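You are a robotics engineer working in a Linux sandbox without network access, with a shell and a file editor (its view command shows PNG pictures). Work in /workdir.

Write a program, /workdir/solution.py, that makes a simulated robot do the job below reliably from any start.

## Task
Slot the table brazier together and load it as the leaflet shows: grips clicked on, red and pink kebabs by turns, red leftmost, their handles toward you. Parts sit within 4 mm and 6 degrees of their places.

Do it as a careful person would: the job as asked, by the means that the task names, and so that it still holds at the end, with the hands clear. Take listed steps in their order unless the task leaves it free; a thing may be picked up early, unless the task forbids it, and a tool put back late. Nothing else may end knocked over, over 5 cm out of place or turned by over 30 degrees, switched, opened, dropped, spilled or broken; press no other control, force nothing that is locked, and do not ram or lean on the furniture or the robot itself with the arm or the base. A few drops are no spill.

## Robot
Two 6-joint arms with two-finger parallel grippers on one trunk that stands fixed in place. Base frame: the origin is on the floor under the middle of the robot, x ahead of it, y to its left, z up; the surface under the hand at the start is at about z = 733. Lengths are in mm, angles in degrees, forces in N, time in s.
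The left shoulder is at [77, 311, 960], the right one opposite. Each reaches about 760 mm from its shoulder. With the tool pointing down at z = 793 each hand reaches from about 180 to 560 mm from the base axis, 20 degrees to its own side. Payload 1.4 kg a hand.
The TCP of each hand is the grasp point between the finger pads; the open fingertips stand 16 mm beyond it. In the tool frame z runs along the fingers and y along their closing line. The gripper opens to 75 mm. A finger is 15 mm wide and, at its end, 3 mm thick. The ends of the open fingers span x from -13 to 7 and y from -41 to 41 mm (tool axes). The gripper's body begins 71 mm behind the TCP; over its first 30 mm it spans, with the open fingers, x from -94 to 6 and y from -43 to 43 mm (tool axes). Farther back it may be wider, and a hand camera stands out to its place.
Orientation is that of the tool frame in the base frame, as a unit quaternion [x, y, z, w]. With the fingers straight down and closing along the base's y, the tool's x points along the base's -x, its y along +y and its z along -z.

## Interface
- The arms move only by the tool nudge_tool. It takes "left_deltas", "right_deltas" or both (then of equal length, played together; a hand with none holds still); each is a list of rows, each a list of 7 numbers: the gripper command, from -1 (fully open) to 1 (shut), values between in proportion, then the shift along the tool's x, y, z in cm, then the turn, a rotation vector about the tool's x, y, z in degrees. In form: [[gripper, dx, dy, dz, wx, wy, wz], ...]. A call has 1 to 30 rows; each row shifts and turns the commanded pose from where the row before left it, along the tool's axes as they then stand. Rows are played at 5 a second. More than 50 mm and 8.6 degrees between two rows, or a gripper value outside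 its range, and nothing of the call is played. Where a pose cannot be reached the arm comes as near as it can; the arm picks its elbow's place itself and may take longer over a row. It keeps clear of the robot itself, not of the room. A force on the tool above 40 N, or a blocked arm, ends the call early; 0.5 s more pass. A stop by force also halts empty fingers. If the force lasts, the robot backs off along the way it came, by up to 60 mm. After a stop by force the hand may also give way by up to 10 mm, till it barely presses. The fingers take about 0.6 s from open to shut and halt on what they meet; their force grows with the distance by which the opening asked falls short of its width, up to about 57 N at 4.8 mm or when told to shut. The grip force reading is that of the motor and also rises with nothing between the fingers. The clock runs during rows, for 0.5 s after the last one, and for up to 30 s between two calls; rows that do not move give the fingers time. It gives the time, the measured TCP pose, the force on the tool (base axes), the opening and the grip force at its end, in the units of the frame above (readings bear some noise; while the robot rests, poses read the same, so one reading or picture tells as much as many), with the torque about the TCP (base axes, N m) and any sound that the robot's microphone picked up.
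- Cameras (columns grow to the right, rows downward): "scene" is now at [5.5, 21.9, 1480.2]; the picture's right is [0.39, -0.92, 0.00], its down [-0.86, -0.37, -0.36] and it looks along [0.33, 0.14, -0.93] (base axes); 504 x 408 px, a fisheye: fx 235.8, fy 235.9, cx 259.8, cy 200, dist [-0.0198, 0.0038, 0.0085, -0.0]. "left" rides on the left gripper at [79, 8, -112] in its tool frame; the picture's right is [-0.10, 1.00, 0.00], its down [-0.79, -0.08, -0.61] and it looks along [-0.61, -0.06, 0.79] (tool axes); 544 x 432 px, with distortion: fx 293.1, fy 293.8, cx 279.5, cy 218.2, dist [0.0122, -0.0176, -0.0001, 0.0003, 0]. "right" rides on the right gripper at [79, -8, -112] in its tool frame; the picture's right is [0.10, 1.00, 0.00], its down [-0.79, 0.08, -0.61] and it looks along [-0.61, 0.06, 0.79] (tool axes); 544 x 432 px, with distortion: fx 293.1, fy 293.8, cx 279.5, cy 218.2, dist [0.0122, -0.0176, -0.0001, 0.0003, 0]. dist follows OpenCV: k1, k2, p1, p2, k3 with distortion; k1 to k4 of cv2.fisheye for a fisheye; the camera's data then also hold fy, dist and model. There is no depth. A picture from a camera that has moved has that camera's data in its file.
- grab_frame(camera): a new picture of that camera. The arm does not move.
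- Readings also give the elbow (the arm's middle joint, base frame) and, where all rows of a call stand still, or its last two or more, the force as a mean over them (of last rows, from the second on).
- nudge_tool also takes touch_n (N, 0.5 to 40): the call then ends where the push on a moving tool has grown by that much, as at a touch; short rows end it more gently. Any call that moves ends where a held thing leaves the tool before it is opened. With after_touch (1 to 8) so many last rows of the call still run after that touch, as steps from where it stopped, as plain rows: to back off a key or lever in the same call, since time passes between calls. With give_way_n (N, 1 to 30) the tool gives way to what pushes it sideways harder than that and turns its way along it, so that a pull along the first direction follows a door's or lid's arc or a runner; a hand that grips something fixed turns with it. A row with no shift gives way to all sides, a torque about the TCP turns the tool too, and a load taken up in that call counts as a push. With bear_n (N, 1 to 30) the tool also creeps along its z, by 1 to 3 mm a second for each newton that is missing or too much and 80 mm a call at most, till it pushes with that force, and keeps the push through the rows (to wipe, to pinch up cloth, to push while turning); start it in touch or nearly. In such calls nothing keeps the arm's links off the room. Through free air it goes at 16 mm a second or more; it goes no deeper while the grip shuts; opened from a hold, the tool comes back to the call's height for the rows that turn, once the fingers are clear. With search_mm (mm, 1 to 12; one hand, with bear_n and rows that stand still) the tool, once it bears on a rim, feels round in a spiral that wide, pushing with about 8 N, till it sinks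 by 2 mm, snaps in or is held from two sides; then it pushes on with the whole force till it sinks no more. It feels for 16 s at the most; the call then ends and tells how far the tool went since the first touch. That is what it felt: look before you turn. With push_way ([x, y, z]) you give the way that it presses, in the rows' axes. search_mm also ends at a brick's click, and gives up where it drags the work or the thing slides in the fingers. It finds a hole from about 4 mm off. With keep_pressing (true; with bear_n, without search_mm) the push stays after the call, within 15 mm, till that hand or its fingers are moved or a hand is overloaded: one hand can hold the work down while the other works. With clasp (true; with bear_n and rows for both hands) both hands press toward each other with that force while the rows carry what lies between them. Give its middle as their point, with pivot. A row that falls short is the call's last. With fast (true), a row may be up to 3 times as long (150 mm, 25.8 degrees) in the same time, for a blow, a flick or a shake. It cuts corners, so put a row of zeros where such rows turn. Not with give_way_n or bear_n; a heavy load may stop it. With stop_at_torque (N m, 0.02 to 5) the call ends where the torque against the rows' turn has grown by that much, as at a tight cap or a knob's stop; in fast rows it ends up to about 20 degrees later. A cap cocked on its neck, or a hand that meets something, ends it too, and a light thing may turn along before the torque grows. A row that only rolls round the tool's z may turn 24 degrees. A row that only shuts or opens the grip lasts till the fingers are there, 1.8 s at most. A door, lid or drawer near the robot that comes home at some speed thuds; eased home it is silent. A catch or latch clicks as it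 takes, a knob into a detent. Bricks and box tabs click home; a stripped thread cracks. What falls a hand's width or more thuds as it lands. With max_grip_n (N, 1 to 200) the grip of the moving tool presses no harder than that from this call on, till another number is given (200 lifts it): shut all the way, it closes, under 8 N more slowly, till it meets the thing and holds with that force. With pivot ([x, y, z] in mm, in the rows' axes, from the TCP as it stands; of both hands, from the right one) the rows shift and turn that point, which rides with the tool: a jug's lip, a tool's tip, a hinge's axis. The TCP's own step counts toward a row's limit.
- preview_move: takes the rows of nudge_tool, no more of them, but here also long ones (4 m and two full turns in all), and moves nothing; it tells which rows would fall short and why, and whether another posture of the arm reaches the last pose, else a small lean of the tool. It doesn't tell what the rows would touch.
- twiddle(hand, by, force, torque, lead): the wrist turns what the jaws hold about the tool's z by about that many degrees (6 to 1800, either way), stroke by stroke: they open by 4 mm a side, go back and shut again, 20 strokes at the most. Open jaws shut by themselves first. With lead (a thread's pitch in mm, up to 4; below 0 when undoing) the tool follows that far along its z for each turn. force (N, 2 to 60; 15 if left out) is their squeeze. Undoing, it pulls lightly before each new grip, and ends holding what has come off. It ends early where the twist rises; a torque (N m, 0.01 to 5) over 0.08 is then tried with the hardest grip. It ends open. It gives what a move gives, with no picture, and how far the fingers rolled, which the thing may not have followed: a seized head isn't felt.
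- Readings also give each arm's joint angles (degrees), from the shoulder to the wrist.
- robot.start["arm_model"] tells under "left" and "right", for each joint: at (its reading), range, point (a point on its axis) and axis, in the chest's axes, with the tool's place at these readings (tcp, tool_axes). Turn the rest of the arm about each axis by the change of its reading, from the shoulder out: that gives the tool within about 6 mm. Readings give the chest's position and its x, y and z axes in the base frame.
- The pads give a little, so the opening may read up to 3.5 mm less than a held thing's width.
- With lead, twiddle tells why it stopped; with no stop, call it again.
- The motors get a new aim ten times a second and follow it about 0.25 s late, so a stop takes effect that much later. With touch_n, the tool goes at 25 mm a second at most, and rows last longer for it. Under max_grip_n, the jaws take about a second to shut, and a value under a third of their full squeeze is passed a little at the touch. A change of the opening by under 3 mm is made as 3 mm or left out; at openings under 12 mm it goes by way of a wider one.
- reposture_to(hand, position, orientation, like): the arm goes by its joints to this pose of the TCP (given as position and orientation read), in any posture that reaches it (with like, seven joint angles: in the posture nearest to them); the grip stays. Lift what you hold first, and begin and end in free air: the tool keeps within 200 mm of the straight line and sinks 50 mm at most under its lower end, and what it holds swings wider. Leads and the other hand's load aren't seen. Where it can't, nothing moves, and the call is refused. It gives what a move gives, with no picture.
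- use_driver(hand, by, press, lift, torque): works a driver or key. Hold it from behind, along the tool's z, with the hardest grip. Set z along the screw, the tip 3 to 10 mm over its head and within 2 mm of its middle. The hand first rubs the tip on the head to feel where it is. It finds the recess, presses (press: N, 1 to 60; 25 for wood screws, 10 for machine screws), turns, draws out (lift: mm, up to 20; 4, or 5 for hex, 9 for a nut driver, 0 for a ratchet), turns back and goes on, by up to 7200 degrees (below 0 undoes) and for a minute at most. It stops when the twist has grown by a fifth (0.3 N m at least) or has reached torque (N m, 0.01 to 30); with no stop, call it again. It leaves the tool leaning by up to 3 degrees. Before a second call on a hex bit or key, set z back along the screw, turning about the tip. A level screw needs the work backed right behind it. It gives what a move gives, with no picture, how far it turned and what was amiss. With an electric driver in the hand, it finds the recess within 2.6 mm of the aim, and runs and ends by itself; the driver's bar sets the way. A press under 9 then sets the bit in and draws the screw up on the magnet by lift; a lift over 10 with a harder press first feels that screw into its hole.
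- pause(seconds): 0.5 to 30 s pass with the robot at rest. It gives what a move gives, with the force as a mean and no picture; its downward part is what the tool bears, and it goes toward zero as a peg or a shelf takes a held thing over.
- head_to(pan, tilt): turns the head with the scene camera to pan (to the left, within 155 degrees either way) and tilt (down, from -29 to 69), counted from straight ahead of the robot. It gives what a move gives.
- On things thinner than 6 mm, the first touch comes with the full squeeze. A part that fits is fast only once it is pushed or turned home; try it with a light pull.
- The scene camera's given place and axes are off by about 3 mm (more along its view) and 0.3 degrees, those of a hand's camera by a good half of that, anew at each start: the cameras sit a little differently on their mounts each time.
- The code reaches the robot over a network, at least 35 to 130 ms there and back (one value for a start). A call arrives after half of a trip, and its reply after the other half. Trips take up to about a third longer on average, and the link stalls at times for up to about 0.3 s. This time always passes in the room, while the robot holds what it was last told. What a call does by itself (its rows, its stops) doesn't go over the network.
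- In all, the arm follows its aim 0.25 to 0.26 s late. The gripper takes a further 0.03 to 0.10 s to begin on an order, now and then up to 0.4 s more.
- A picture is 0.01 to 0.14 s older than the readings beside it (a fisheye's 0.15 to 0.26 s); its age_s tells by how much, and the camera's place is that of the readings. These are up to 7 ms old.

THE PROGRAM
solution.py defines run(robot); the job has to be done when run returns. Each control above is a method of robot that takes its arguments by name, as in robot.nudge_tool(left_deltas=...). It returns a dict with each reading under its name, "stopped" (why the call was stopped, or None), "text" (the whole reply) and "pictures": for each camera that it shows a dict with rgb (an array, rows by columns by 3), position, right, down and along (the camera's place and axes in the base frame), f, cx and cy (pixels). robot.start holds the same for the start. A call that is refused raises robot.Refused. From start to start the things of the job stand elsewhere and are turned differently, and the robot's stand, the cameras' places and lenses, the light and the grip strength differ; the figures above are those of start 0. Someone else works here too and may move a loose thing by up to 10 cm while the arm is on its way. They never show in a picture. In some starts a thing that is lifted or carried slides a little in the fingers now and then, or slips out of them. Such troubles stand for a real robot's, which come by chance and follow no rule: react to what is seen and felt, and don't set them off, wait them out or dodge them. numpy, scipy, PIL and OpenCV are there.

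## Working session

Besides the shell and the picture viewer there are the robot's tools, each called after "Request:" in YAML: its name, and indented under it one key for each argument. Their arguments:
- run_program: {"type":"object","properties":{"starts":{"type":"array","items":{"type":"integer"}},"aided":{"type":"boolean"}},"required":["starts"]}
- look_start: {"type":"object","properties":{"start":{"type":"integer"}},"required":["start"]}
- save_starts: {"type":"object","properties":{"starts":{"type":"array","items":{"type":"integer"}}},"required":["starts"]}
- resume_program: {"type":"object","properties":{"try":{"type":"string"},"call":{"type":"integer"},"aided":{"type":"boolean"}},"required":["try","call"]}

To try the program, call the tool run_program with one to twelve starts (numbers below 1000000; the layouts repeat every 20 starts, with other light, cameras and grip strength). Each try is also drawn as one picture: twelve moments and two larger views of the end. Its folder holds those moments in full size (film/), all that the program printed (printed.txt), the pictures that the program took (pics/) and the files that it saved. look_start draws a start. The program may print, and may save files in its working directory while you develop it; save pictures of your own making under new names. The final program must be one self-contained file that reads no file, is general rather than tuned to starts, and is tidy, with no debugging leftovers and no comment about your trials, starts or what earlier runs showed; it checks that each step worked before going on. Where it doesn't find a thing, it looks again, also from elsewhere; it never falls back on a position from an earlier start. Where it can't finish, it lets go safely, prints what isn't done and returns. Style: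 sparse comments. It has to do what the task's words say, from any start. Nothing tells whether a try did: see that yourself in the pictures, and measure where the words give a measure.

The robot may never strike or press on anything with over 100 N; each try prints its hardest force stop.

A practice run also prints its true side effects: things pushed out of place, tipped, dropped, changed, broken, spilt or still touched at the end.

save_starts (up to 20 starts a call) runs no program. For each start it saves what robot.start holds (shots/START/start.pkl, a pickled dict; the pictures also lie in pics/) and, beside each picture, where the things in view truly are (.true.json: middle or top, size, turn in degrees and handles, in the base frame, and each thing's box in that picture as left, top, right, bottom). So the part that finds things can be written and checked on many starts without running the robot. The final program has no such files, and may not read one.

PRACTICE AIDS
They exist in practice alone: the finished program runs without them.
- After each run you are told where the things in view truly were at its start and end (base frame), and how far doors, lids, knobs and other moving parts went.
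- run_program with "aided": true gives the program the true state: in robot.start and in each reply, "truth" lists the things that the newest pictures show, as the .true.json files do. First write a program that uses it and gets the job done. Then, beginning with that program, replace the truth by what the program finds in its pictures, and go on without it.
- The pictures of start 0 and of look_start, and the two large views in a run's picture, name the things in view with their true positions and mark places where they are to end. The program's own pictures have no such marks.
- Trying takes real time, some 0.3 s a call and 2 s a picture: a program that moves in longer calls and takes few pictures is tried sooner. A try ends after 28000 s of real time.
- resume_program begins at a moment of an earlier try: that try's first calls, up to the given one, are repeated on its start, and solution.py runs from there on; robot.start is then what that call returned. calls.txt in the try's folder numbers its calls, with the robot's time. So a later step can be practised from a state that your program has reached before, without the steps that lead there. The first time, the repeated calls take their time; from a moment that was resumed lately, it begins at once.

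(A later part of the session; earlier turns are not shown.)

View /workdir/v/o1.png

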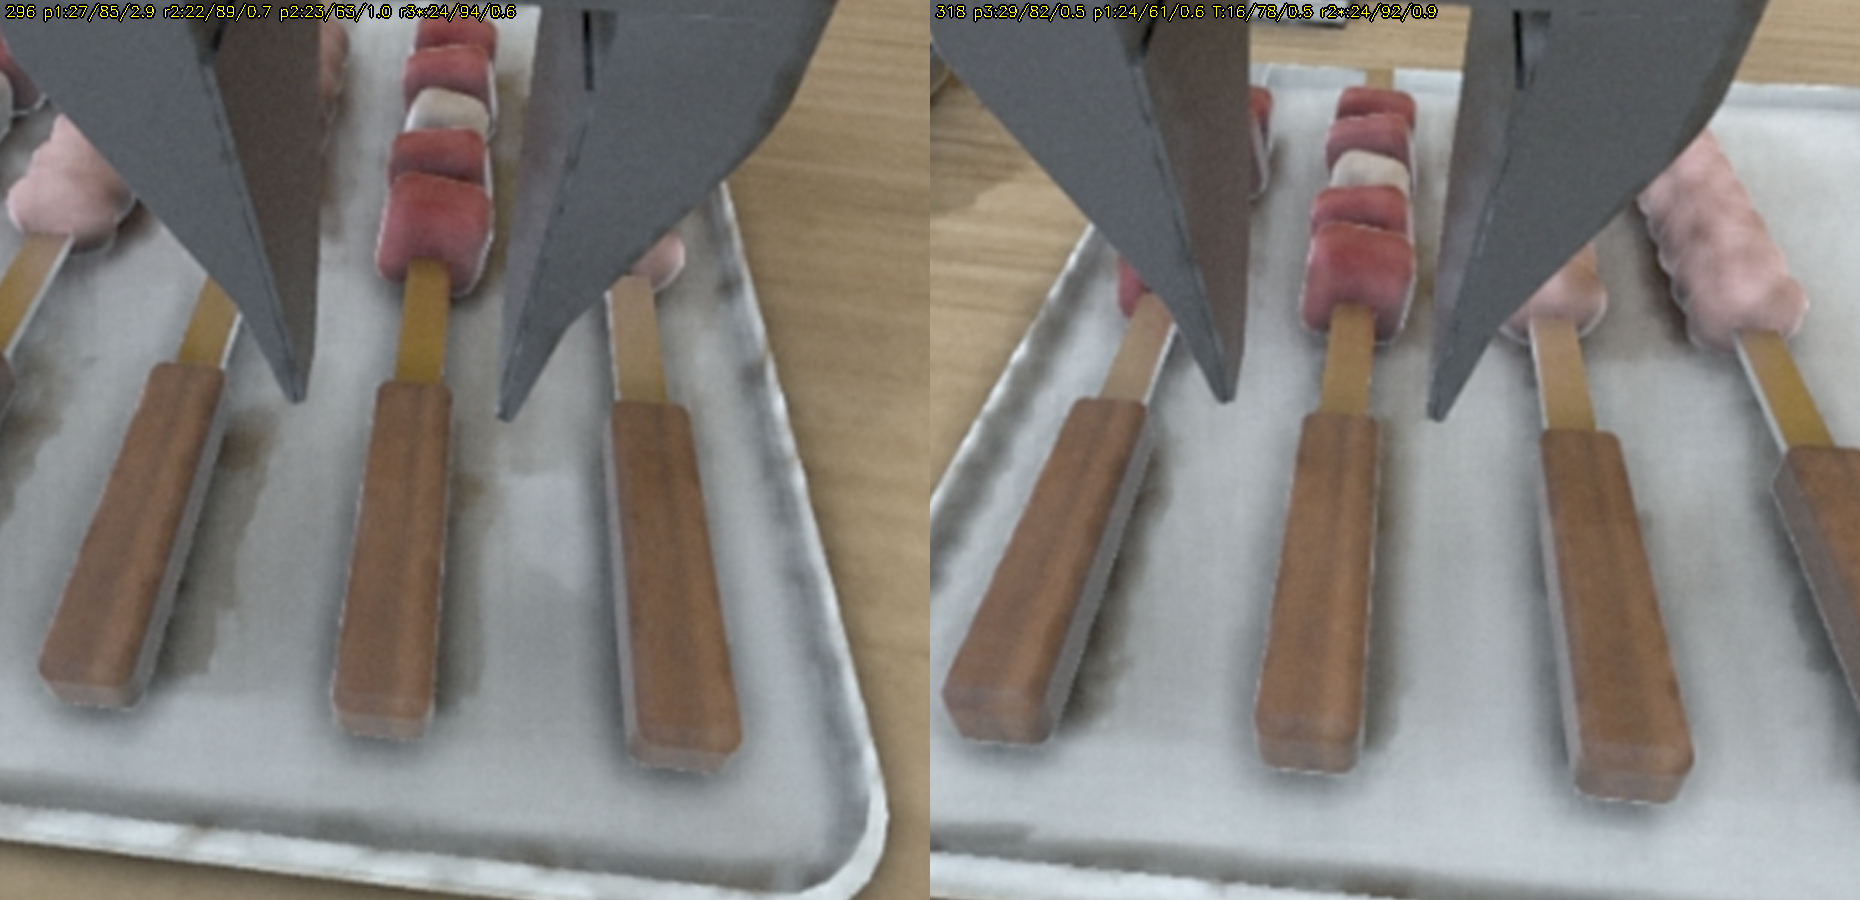

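View /workdir/v/o.png

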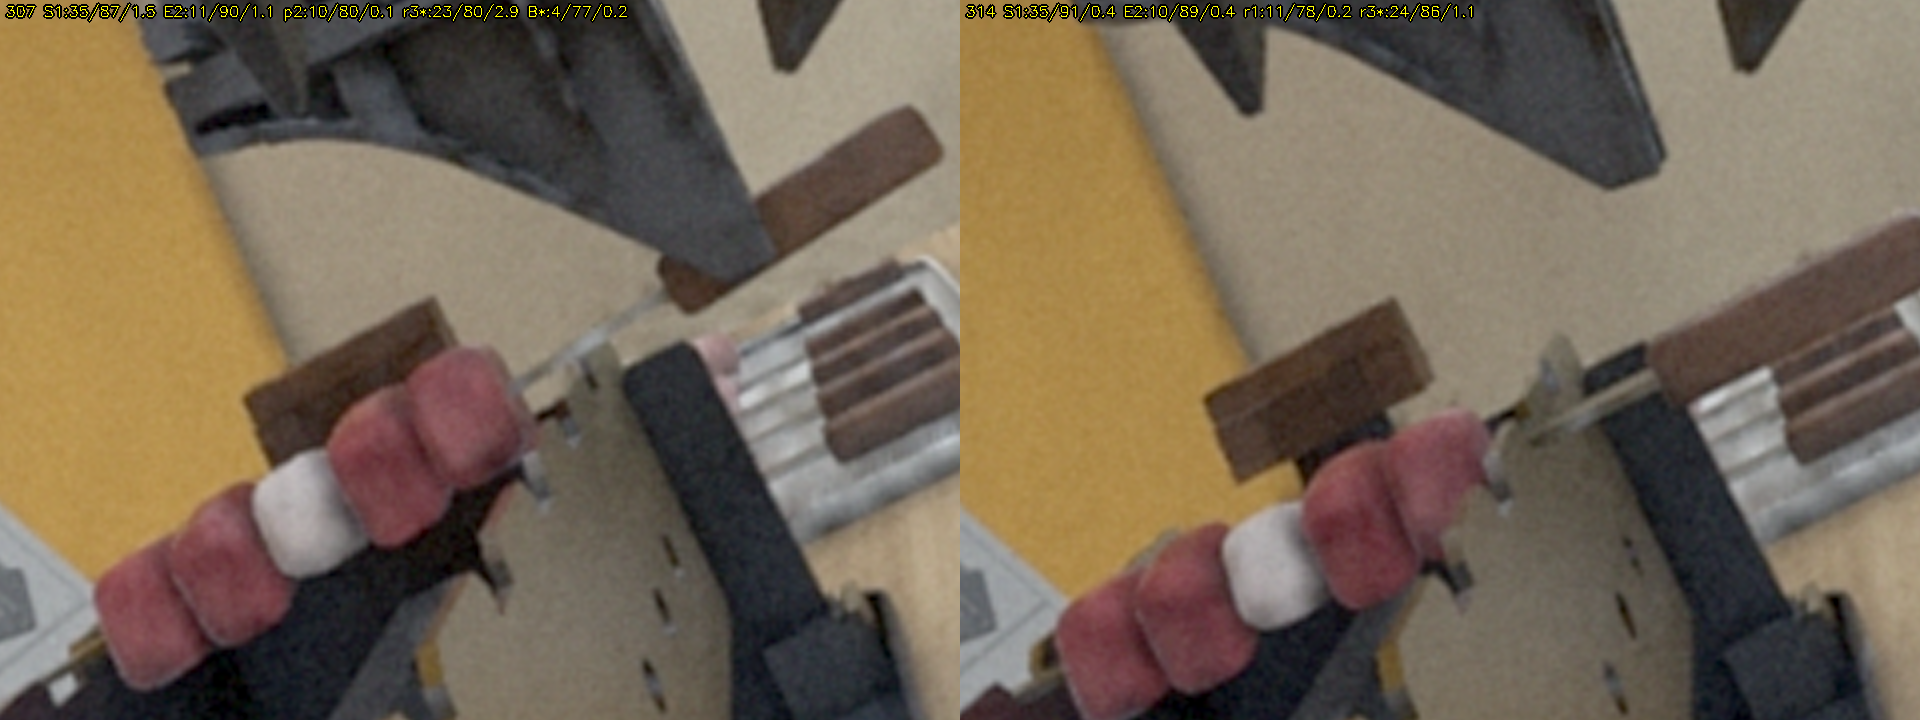

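```bash
cd /workdir; wc -l src/*.py dev/*.py; cat solution.py
```

```text
   158 src/a_geometry.py
   246 src/b_shapes.py
   175 src/c_belief.py
   249 src/d_vision.py
     1 src/e_search.py
   264 src/f_motion.py
   100 src/g_looking.py
   121 src/h_grasps.py
   207 src/i_handling.py
   180 src/j_job.py
    27 dev/bench.py
    13 dev/bfail.py
    11 dev/col.py
    34 dev/draw.py
     8 dev/ed.py
    43 dev/exp_plate1.py
    38 dev/fing.py
    58 dev/hook.py
   104 dev/lib0.py
    12 dev/lock.py
    29 dev/mock.py
    17 dev/mont.py
    16 dev/plan2d.py
    17 dev/reach.py
    22 dev/rec.py
    42 dev/rect.py
    12 dev/refine.py
    18 dev/reg.py
    13 dev/resid.py
    16 dev/room.py
    19 dev/servo.py
    83 dev/sfm.py
    53 dev/sfm2.py
    47 dev/sfm3.py
    28 dev/sfm4.py
    27 dev/sfm5.py
    22 dev/sfm6.py
    12 dev/show.py
    47 dev/sino.py
    35 dev/t1.py
    16 dev/t10.py
     9 dev/t11.py
    18 dev/t12.py
    24 dev/t2.py
    30 dev/t3.py
    13 dev/t4.py
    15 dev/t5.py
    38 dev/t6.py
    17 dev/t7.py
    12 dev/t8.py
    30 dev/t9.py
    22 dev/top.py
     7 dev/v1.py
    32 dev/zoom.py
  2907 total
import sys; sys.path[:0]=['/workdir/src','/workdir/dev']
import i_handling,j_job,traceback
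from j_job import *
from hook import *
i_handling.note=j_job.note=lambda *a:log('   ',*a)
watch(Watcher)
KEY=dict(end_plate='end plate',side_plate='side plate',grate='grate',briquette='briq',grip='grip',red_kebab='lamb',pink_kebab='minced')
def run(robot):
    R=Job(Recorder(robot)); restore(R,'022_start19',239); B=R.belief
    try:
        for st in STAGES:
            for k in range(8):
                if not R.places(st): break
                checkpoint(R,st.kind); R.advance(st); log(tr(R,KEY[st.kind]))
        checkpoint(R,'end')
    except Exception: log(traceback.format_exc())
```

```bash
cd /workdir; cat src/a_geometry.py src/b_shapes.py
```

```text
"""Assembles the table brazier and loads it. Lengths are in mm; poses are 4x4 matrices in the base frame."""
import functools
import itertools
from types import SimpleNamespace

import cv2
import numpy as np
from scipy.sparse import coo_matrix
from scipy.sparse.csgraph import dijkstra
from scipy.spatial import ConvexHull
from scipy.spatial.transform import Rotation

TABLE = 733.0
HANDS = ("left", "right")
SIDE = {"left": 1, "right": -1}
OTHER = {"left": "right", "right": "left"}
DEG = np.pi / 180
UP = np.array([0.0, 0.0, 1.0])


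# ---------------------------------------------------------------- geometry

def norm(v):
    return np.linalg.norm(v, axis=-1)


def unit(v):
    v = np.asarray(v, float)
    return v / np.maximum(norm(v), 1e-9)[..., None]


def shift(x=0.0, y=0.0, z=0.0):
    p = np.stack(np.broadcast_arrays(x, y, z), -1)
    T = np.tile(np.eye(4), p.shape[:-1] + (1, 1))
    T[..., :3, 3] = p
    return T


def turn(axis, degrees):
    angle = np.asarray(degrees, float) * DEG
    i, j = {"x": (1, 2), "y": (2, 0), "z": (0, 1)}[axis]
    T = np.tile(np.eye(4), angle.shape + (1, 1))
    T[..., i, i] = T[..., j, j] = np.cos(angle)
    T[..., j, i] = np.sin(angle)
    T[..., i, j] = -np.sin(angle)
    return T


def frame(x, y, z, origin=(0, 0, 0)):
    T = np.eye(4)
    T[:3] = np.column_stack([x, y, z, origin])
    return T


def inv(T):
    out = np.array(T)
    out[..., :3, :3] = np.swapaxes(T[..., :3, :3], -1, -2)
    out[..., :3, 3] = -np.einsum("...ji,...j->...i", T[..., :3, :3], T[..., :3, 3])
    return out


def carry(T, points):
    """Points (n, 3) moved by one pose or by a stack of poses."""
    return np.asarray(points, float) @ np.swapaxes(T[..., :3, :3], -1, -2) + T[..., None, :3, 3]


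def from_vector(v):
    """Pose from a shift and a rotation vector in degrees."""
    v = np.asarray(v, float)
    T = shift(v[..., 0], v[..., 1], v[..., 2])
    T[..., :3, :3] = Rotation.from_rotvec(v[..., 3:] * DEG).as_matrix()
    return T


def to_vector(T):
    return np.concatenate([T[..., :3, 3], Rotation.from_matrix(T[..., :3, :3]).as_rotvec() / DEG], -1)


def gap(A, B):
    """Distance and angle between two poses."""
    v = to_vector(inv(A) @ B)
    return norm(v[..., :3]), norm(v[..., 3:])


def adjoint(T):
    """Takes a small motion given in frame T to the frame that T is given in."""
    R, p = T[:3, :3], T[:3, 3]
    return np.block([[R, DEG * np.cross(p, R.T).T], [np.zeros((3, 3)), R]])


def heading(T):
    return np.arctan2(T[..., 1, 0], T[..., 0, 0]) / DEG


def wrap(degrees, period=360):
    return (degrees + period / 2) % period - period / 2


def grid(*values):
    return [g.ravel() for g in np.meshgrid(*values, indexing="ij")]


# ---------------------------------------------------------------- arm

LIMITS = np.array([[-148, -88, -80, -88, -88, -118], [148, 118, 85, 88, 88, 118]], float)
UPPER_ARM, FOREARM, WRIST, HAND = 264.0, (245.0, 60.0), 74.0, (44.0, 166.3)
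LINKS = [("z", None), ("y", shift(20)), ("y", shift(z=UPPER_ARM)), ("y", shift(FOREARM[0], 0, FOREARM[1])),
         ("z", shift(WRIST)), ("x", shift())]
FLANGE = turn("y", 90) @ shift(HAND[0], 0, HAND[1])
DOWN = turn("y", 180)


def shoulder(hand):
    return np.array([60.0, 300.0 * SIDE[hand], 960.0])


def chain(hand, joints):
    """Frames of the six joints, then of the tool."""
    T, frames = shift(*shoulder(hand)), []
    for k, (axis, link) in enumerate(LINKS):
        T = (T if link is None else T @ link) @ turn(axis, joints[..., k])
        frames.append(T)
    return frames + [T @ FLANGE]


def forward(hand, joints):
    return chain(hand, joints)[-1]


def backward(hand, T):
    """Joint angles for tool poses, and how much farther the arm could stretch."""
    F = T @ inv(FLANGE)
    w = F[..., :3, 3] - shoulder(hand)
    pan = np.arctan2(w[..., 1], w[..., 0]) / DEG
    M = turn("z", -pan) @ F
    pitch = np.arctan2(-M[..., 2, 0], M[..., 0, 0])
    r = np.hypot(w[..., 0], w[..., 1]) - 20 - WRIST * np.cos(pitch)
    z = w[..., 2] + WRIST * np.sin(pitch)
    fore = np.hypot(*FOREARM)
    cosine = (r * r + z * z - UPPER_ARM ** 2 - fore ** 2) / (2 * UPPER_ARM * fore)
    bend = np.arccos(np.clip(cosine, -1, 1))
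    lift = np.arctan2(r, z) - np.arctan2(fore * np.sin(bend), UPPER_ARM + fore * np.cos(bend))
    elbow = bend - np.arctan2(*FOREARM)
    joints = np.stack([pan * DEG, lift, elbow, pitch - lift - elbow, np.arcsin(np.clip(M[..., 1, 0], -1, 1)),
                       np.arctan2(-M[..., 1, 2], M[..., 1, 1])], -1) / DEG
    return joints, UPPER_ARM + fore - np.hypot(r, z)


ARM_RADII = np.array([55, 55, 55, 50, 48, 45, 42, 40, 38, 36])


def arm_spheres(hand, tools):
    """Centres of the balls that cover an arm."""
    frames = chain(hand, backward(hand, tools)[0])
    o = [f[..., :3, 3] for f in frames]
    motor = o[4] + 75 * frames[4][..., :3, 2]
    return np.stack([(2 * o[1] + o[2]) / 3, (o[1] + 2 * o[2]) / 3, o[2], (3 * o[2] + o[3]) / 4, (o[2] + o[3]) / 2,
                     (o[2] + 3 * o[3]) / 4, o[3], (o[3] + o[4]) / 2, o[4], motor], -2)
from a_geometry import *  # DEV


# ---------------------------------------------------------------- shapes

# Log brightness, log red/green and log green/blue, relative to the table top.
WOOD, DARK, BROWN, RED, PINK, WHITE, ANY = range(7)
COLOURS = np.array([[0, 0, 0], [-0.8, -0.18, -0.33], [-0.4, 0.11, -0.04], [-0.45, 0.5, -0.3], [0.15, 0.05, -0.26],
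                    [0.12, -0.18, -0.27], [0, 0, 0]])
UPRIGHT = turn("x", 90)
LENGTHWISE = frame((0, 1, 0), (0, 0, 1), (1, 0, 0))


class Shape:
    """Convex solids, for collisions and hiding, and the edges that a camera can see."""

    def __init__(self):
        self.solids, self.lines, self.slack = [], [], 0.35

    def solid(self, points, colour):
        self.solids.append((np.asarray(points, float), colour))

    def block(self, xs, ys, zs, colour, edges=False):
        self.solid(list(itertools.product(xs, ys, zs)), colour)
        if edges:
            self.prism([(xs[0], ys[0]), (xs[1], ys[0]), (xs[1], ys[1]), (xs[0], ys[1])], zs, colour)

    def line(self, a, b, normals, colour, widths=(99, 99)):
        self.lines.append((np.array(a, float), np.array(b, float), unit(normals), widths, colour, self.slack))

    def prism(self, outline, span, colour, at=np.eye(4), solid=False, ends=(0, 1), face=99, creases=True):
        """Edges of an outline, drawn out along z of `at`. The material lies to the left of the outline."""
        a = np.array(outline, float)
        loops = [carry(at, np.c_[a, np.full(len(a), z)]) for z in span]
        step = np.roll(loops[0], -1, 0) - loops[0]
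        axis, depth = at[:3, 2], span[1] - span[0]
        out = unit(np.cross(step, axis))
        for i in range(len(a)):
            for end in ends:
                self.line(loops[end][i], loops[end][i] + step[i], (out[i], axis * (2 * end - 1)), colour,
                          (depth, face))
            if depth > 6:
                self.line(loops[0][i], loops[1][i], (out[i - 1], out[i]), colour,
                          norm(step[[i - 1, i]]) * creases)
        if solid:
            self.solid(np.vstack(loops), colour)

    def finish(self, spacing=12.0):
        self.hulls = [hull(points.tobytes(), spacing) for points, _ in self.solids]
        self.planes = np.vstack([planes for planes, _ in self.hulls])
        self.counts = np.array([len(planes) for planes, _ in self.hulls])
        self.colours = np.array([colour for _, colour in self.solids])
        self.skin = np.vstack([skin for _, skin in self.hulls])
        self.corners = np.vstack([points for points, _ in self.solids])
        self.middle = (self.corners.min(0) + self.corners.max(0)) / 2
        self.radius = norm(self.corners - self.middle).max()
        rows = []
        for k, (a, b, normals, widths, colour, slack) in enumerate(self.lines):
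            length = norm(b - a)
            n = int(np.clip(length / 3, 1, 6 + length / 10))
            rows += [np.r_[a + (b - a) * (i + 0.75) / (n + 0.5), (b - a) / length, normals.ravel(), widths,
                           length / n, colour, k + slack / 10] for i in range(n)]
        self.samples = np.array(rows).reshape(-1, 17)
        return self


@functools.lru_cache(maxsize=4000)
def hull(raw, spacing):
    """Face planes of a convex solid, and points spread over its edges and faces."""
    points = np.frombuffer(raw).reshape(-1, 3)
    convex = ConvexHull(points)
    planes = convex.equations[np.unique(convex.equations.round(3), axis=0, return_index=True)[1]]
    skin = [points]
    pairs = {tuple(sorted(pair)) for face in convex.simplices for pair in itertools.combinations(face, 2)}
    for i, j in sorted(pairs):
        faces = (np.abs(points[[i, j]] @ planes[:, :3].T + planes[:, 3]) < 0.05).all(0).sum()
        n = int(norm(points[i] - points[j]) / (spacing if faces > 1 else 2 * spacing))
        skin.append(np.linspace(points[i], points[j], n + 2)[1:-1])
    skin = np.vstack(skin)
    extra = skin[len(points):]
    extra = extra[np.unique((extra / (0.6 * spacing)).round(), axis=0, return_index=True)[1]]
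    return planes, np.vstack([points, extra])


def mirrored(half):
    return half + [(-x, z) for x, z in half[::-1]]


def rounded(x, y, r):
    quarter = [(x - r + r * np.cos(t * DEG), y - r + r * np.sin(t * DEG)) for t in (0, 30, 60, 90)]
    return mirrored([(a, -b) for a, b in quarter[::-1]] + quarter)


def circle(r, n, x=0.0, y=0.0, phase=0.0):
    t = (phase + np.arange(n) * 360 / n) * DEG
    return np.c_[x + r * np.cos(t), y + r * np.sin(t)]


FLOOR, END_X, SIDE_Y, LEDGE, TAB_TOP, SIDE_RISE, NOTCH = 9.0, 122.0, 65.0, 35.0, 125.0, 30.0, 67.0
NOTCHES = (-95, -57, -19, 19, 57, 95)


def base_shape():
    s = Shape()
    s.block((-148, 148), (-100.5, 100.5), (4, FLOOR), DARK)
    s.prism(rounded(150, 102.5, 10), (12, 17.3), DARK, ends=(1,), face=0)
    for a in (1, -1):
        s.block((-144, 144), sorted((a * 98.5, a * 102.5)), (5.5, 17.3), DARK)
        s.block(sorted((a * 146, a * 150)), (-96, 96), (5.5, 17.3), DARK)
        for b in (1, -1):
            x0, x1 = a * END_X - 8, a * END_X + 8
            s.block((x0, x1), sorted((b * 70, b * 97)), (FLOOR, 29), ANY)
            for x, out in ((x0, -1), (x1, 1)):
                s.line((x, b * 70, 29), (x, b * 97, 29), ((out, 0, 0), UP), ANY, (25, 4))
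            s.line((x0, b * 97, 29), (x1, b * 97, 29), ((0, b, 0), UP), ANY, (25, 4))
    s.slack = 1.3
    s.prism(rounded(150, 102.5, 10), (10, 15), DARK, ends=(0,))
    return s.finish(20)


def end_plate_shape():
    s = Shape()
    s.prism(mirrored([(90, 0), (90, 91), (86, 95), (70, 95), (67, 92), (67, 60), (63, 60), (63, 92), (60, 95),
                      (15, 95), (15, 121), (11, TAB_TOP)]), (-1.5, 1.5), DARK, UPRIGHT)
    for xs, zs in [((-90, 90), (0, 60)), ((-63, 63), (60, 95)), ((67, 90), (60, 95)), ((-90, -67), (60, 95)),
                   ((-15, 15), (95, TAB_TOP))]:
        s.block(xs, (-1.5, 1.5), zs, DARK)
    s.block((-45, 45), (-16, 16), (LEDGE - 4, LEDGE), DARK, edges=True)
    return s.finish()


def side_plate_shape():
    s = Shape()
    half = [(117, 0), (120, 3), (120, 30), (124, 30), (124, 3), (127, 0), (140, 0), (140, 71), (136, 75)]
    for x in NOTCHES[:2:-1]:
        half += [(x + 9, 75), (x + 6, NOTCH), (x - 6, NOTCH), (x - 9, 75)]
    s.prism(mirrored(half), (-1.5, 1.5), ANY, UPRIGHT)
    for x in range(-90, 91, 30):
        s.prism(circle(4.5, 8, x, 28)[::-1], (-1.5, 1.5), ANY, UPRIGHT)
    for xs, zs in [((-120, 120), (0, 30)), ((124, 140), (0, 30)), ((-140, -124), (0, 30)), ((-140, 140), (30, NOTCH))]:
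        s.block(xs, (-1.5, 1.5), zs, ANY)
    for a, b in zip((-148,) + NOTCHES, NOTCHES + (148,)):
        s.block((a + 8, b - 8), (-1.5, 1.5), (NOTCH, 75), ANY)
    return s.finish()


def grate_shape():
    s = Shape()
    s.prism(mirrored([(114.5, -59), (114.5, 59)]), (0, 4), DARK, face=7)
    bars = np.linspace(-55.5, 55.5, 9)
    for y in bars:
        s.block((-114.5, 114.5), (y - 3.5, y + 3.5), (0, 4), DARK)
    for x in (-110.5, 0, 110.5):
        s.block((x - 4, x + 4), (-59, 59), (0, 4), DARK)
    for a in (1, -1):
        x0, x1 = sorted((a * 4, a * 106.5))
        for y0, y1 in zip(bars[:-1] + 3.5, bars[1:] - 3.5):
            s.prism([(x0, y0), (x0, y1), (x1, y1), (x1, y0)], (0, 4), DARK, face=7)
        for y in (-24, 24):
            s.block(sorted((a * 37, a * 99)), (y - 2, y + 2), (4, 12), DARK)
    s.block((-3, 3), (-14, 14), (4, 32), DARK, edges=True)
    return s.finish(20)


def briquette_shape():
    s = Shape()
    s.prism(circle(18, 6), (-43, 43), DARK, LENGTHWISE, solid=True)
    return s.finish()


def grip_shape():
    s = Shape()
    s.prism(mirrored([(29.6, 0.4), (29.6, 25.6)]), (-6.1, 6.1), BROWN, UPRIGHT, solid=True)
    return s.finish(8)


def kebab_shape(meat):
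    s = Shape()
    s.block((-159.6, -96), (-7.3, 7.3), (-5.3, 5.3), BROWN, edges=True)
    for xs in ((-96, -48), (48, 89.5)):
        s.block(xs, (-4.8, 4.8), (-1, 1), ANY, edges=True)
    s.slack = 1.3
    s.prism(circle(13.4, 10), (-52, 52), meat, LENGTHWISE, solid=True, ends=(), face=0, creases=False)
    return s.finish()


def tray_shape():
    s = Shape()
    s.block((-142, 142), (-149, 149), (0, 4), WHITE)
    s.slack = 1.2
    s.prism(rounded(144, 151, 14), (3, 10), WHITE, face=0)
    for a in (1, -1):
        s.block((-138, 138), sorted((a * 147, a * 151)), (0, 11), WHITE)
        s.block(sorted((a * 140, a * 144)), (-145, 145), (0, 11), WHITE)
    return s.finish(30)


RACK_PITCH, RACK_FLOOR = 55.0, 6.0


def rack_shape():
    s = Shape()
    for x in (-40, 40):
        s.block((x - 9, x + 9), (-28, 3 * RACK_PITCH + 28), (0, RACK_FLOOR), ANY)
        for k in range(4):
            s.block((x - 9, x + 9), (k * RACK_PITCH - 11, k * RACK_PITCH + 11), (RACK_FLOOR, 22), ANY)
    return s.finish(30)


def leaflet_shape():
    s = Shape()
    s.prism(mirrored([(200, 0), (200, 310)]), (-5, 0), WHITE, turn("x", 59), solid=True, ends=(1,))
    return s.finish(60)


SHAPES = dict(base=base_shape(), end_plate=end_plate_shape(), side_plate=side_plate_shape(), grate=grate_shape(),
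              briquette=briquette_shape(), grip=grip_shape(), red_kebab=kebab_shape(RED),
              pink_kebab=kebab_shape(PINK), tray=tray_shape(), rack=rack_shape(), leaflet=leaflet_shape())

# Corners of the finger on the +y side, with its pad at y = 0.
FINGER_OUTER = np.array([[6.4, 2.2, 16], [6.2, 6.9, -9.7], [7.3, 18.5, -41.5], [7.8, 22.1, -51.7]])
FINGER_BACK = np.array([[-5.2, 0, 15.8], [-17.6, 0, 1.6], [-33.4, 1.2, -14.5]])


@functools.lru_cache(maxsize=200)
def hand_shape(hand, opening):
    s = Shape()
    for a in (1, -1):
        def moved(points):
            return (np.array(points, float) + (0, opening / 2, 0)) * (1, a, 1)
        s.solid(moved([(x, y, z) for z, thick, back in ((16, 3, -5.5), (-10, 6.5, -33))
                       for x in (6.5, back) for y in (0, thick)]), DARK)
        s.solid(moved([(x, y, z) for z, thick, back in ((-10, 6.5, -33), (-53, 23, -80))
                       for x in (6.5, back) for y in (0, thick)]), DARK)
        s.solid(moved(list(itertools.product((-94, 6.5), (-35 if a == SIDE[hand] else 2, 23), (-70, -53)))), DARK)
        for p, q in zip(FINGER_OUTER, FINGER_OUTER[1:]):
            s.line(*moved([p, q]), ((1, 0, 0), (0, a, 0.2)), DARK)
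        for p, q in zip(FINGER_BACK, FINGER_BACK[1:]):
            s.line(*moved([p, q]), ((0, -a, 0), (-0.7, 0, 0.7)), DARK)
    s.block((-94, 10), (-43, 43), (-82, -68), DARK)
    s.block((-94, -73), (-20, 20), (-103, -82), DARK)
    s.solid([(x, y, z) for x, y in circle(31, 8, -44) for z in (-195, -82)], DARK)
    s.body = len(s.solids)
    s.block((73, 99), (8 * SIDE[hand] - 13, 8 * SIDE[hand] + 13), (-132, -106), DARK)
    s.block((-15, 73), (-8, 8), (-145, -125), DARK)
    return s.finish(10)
```

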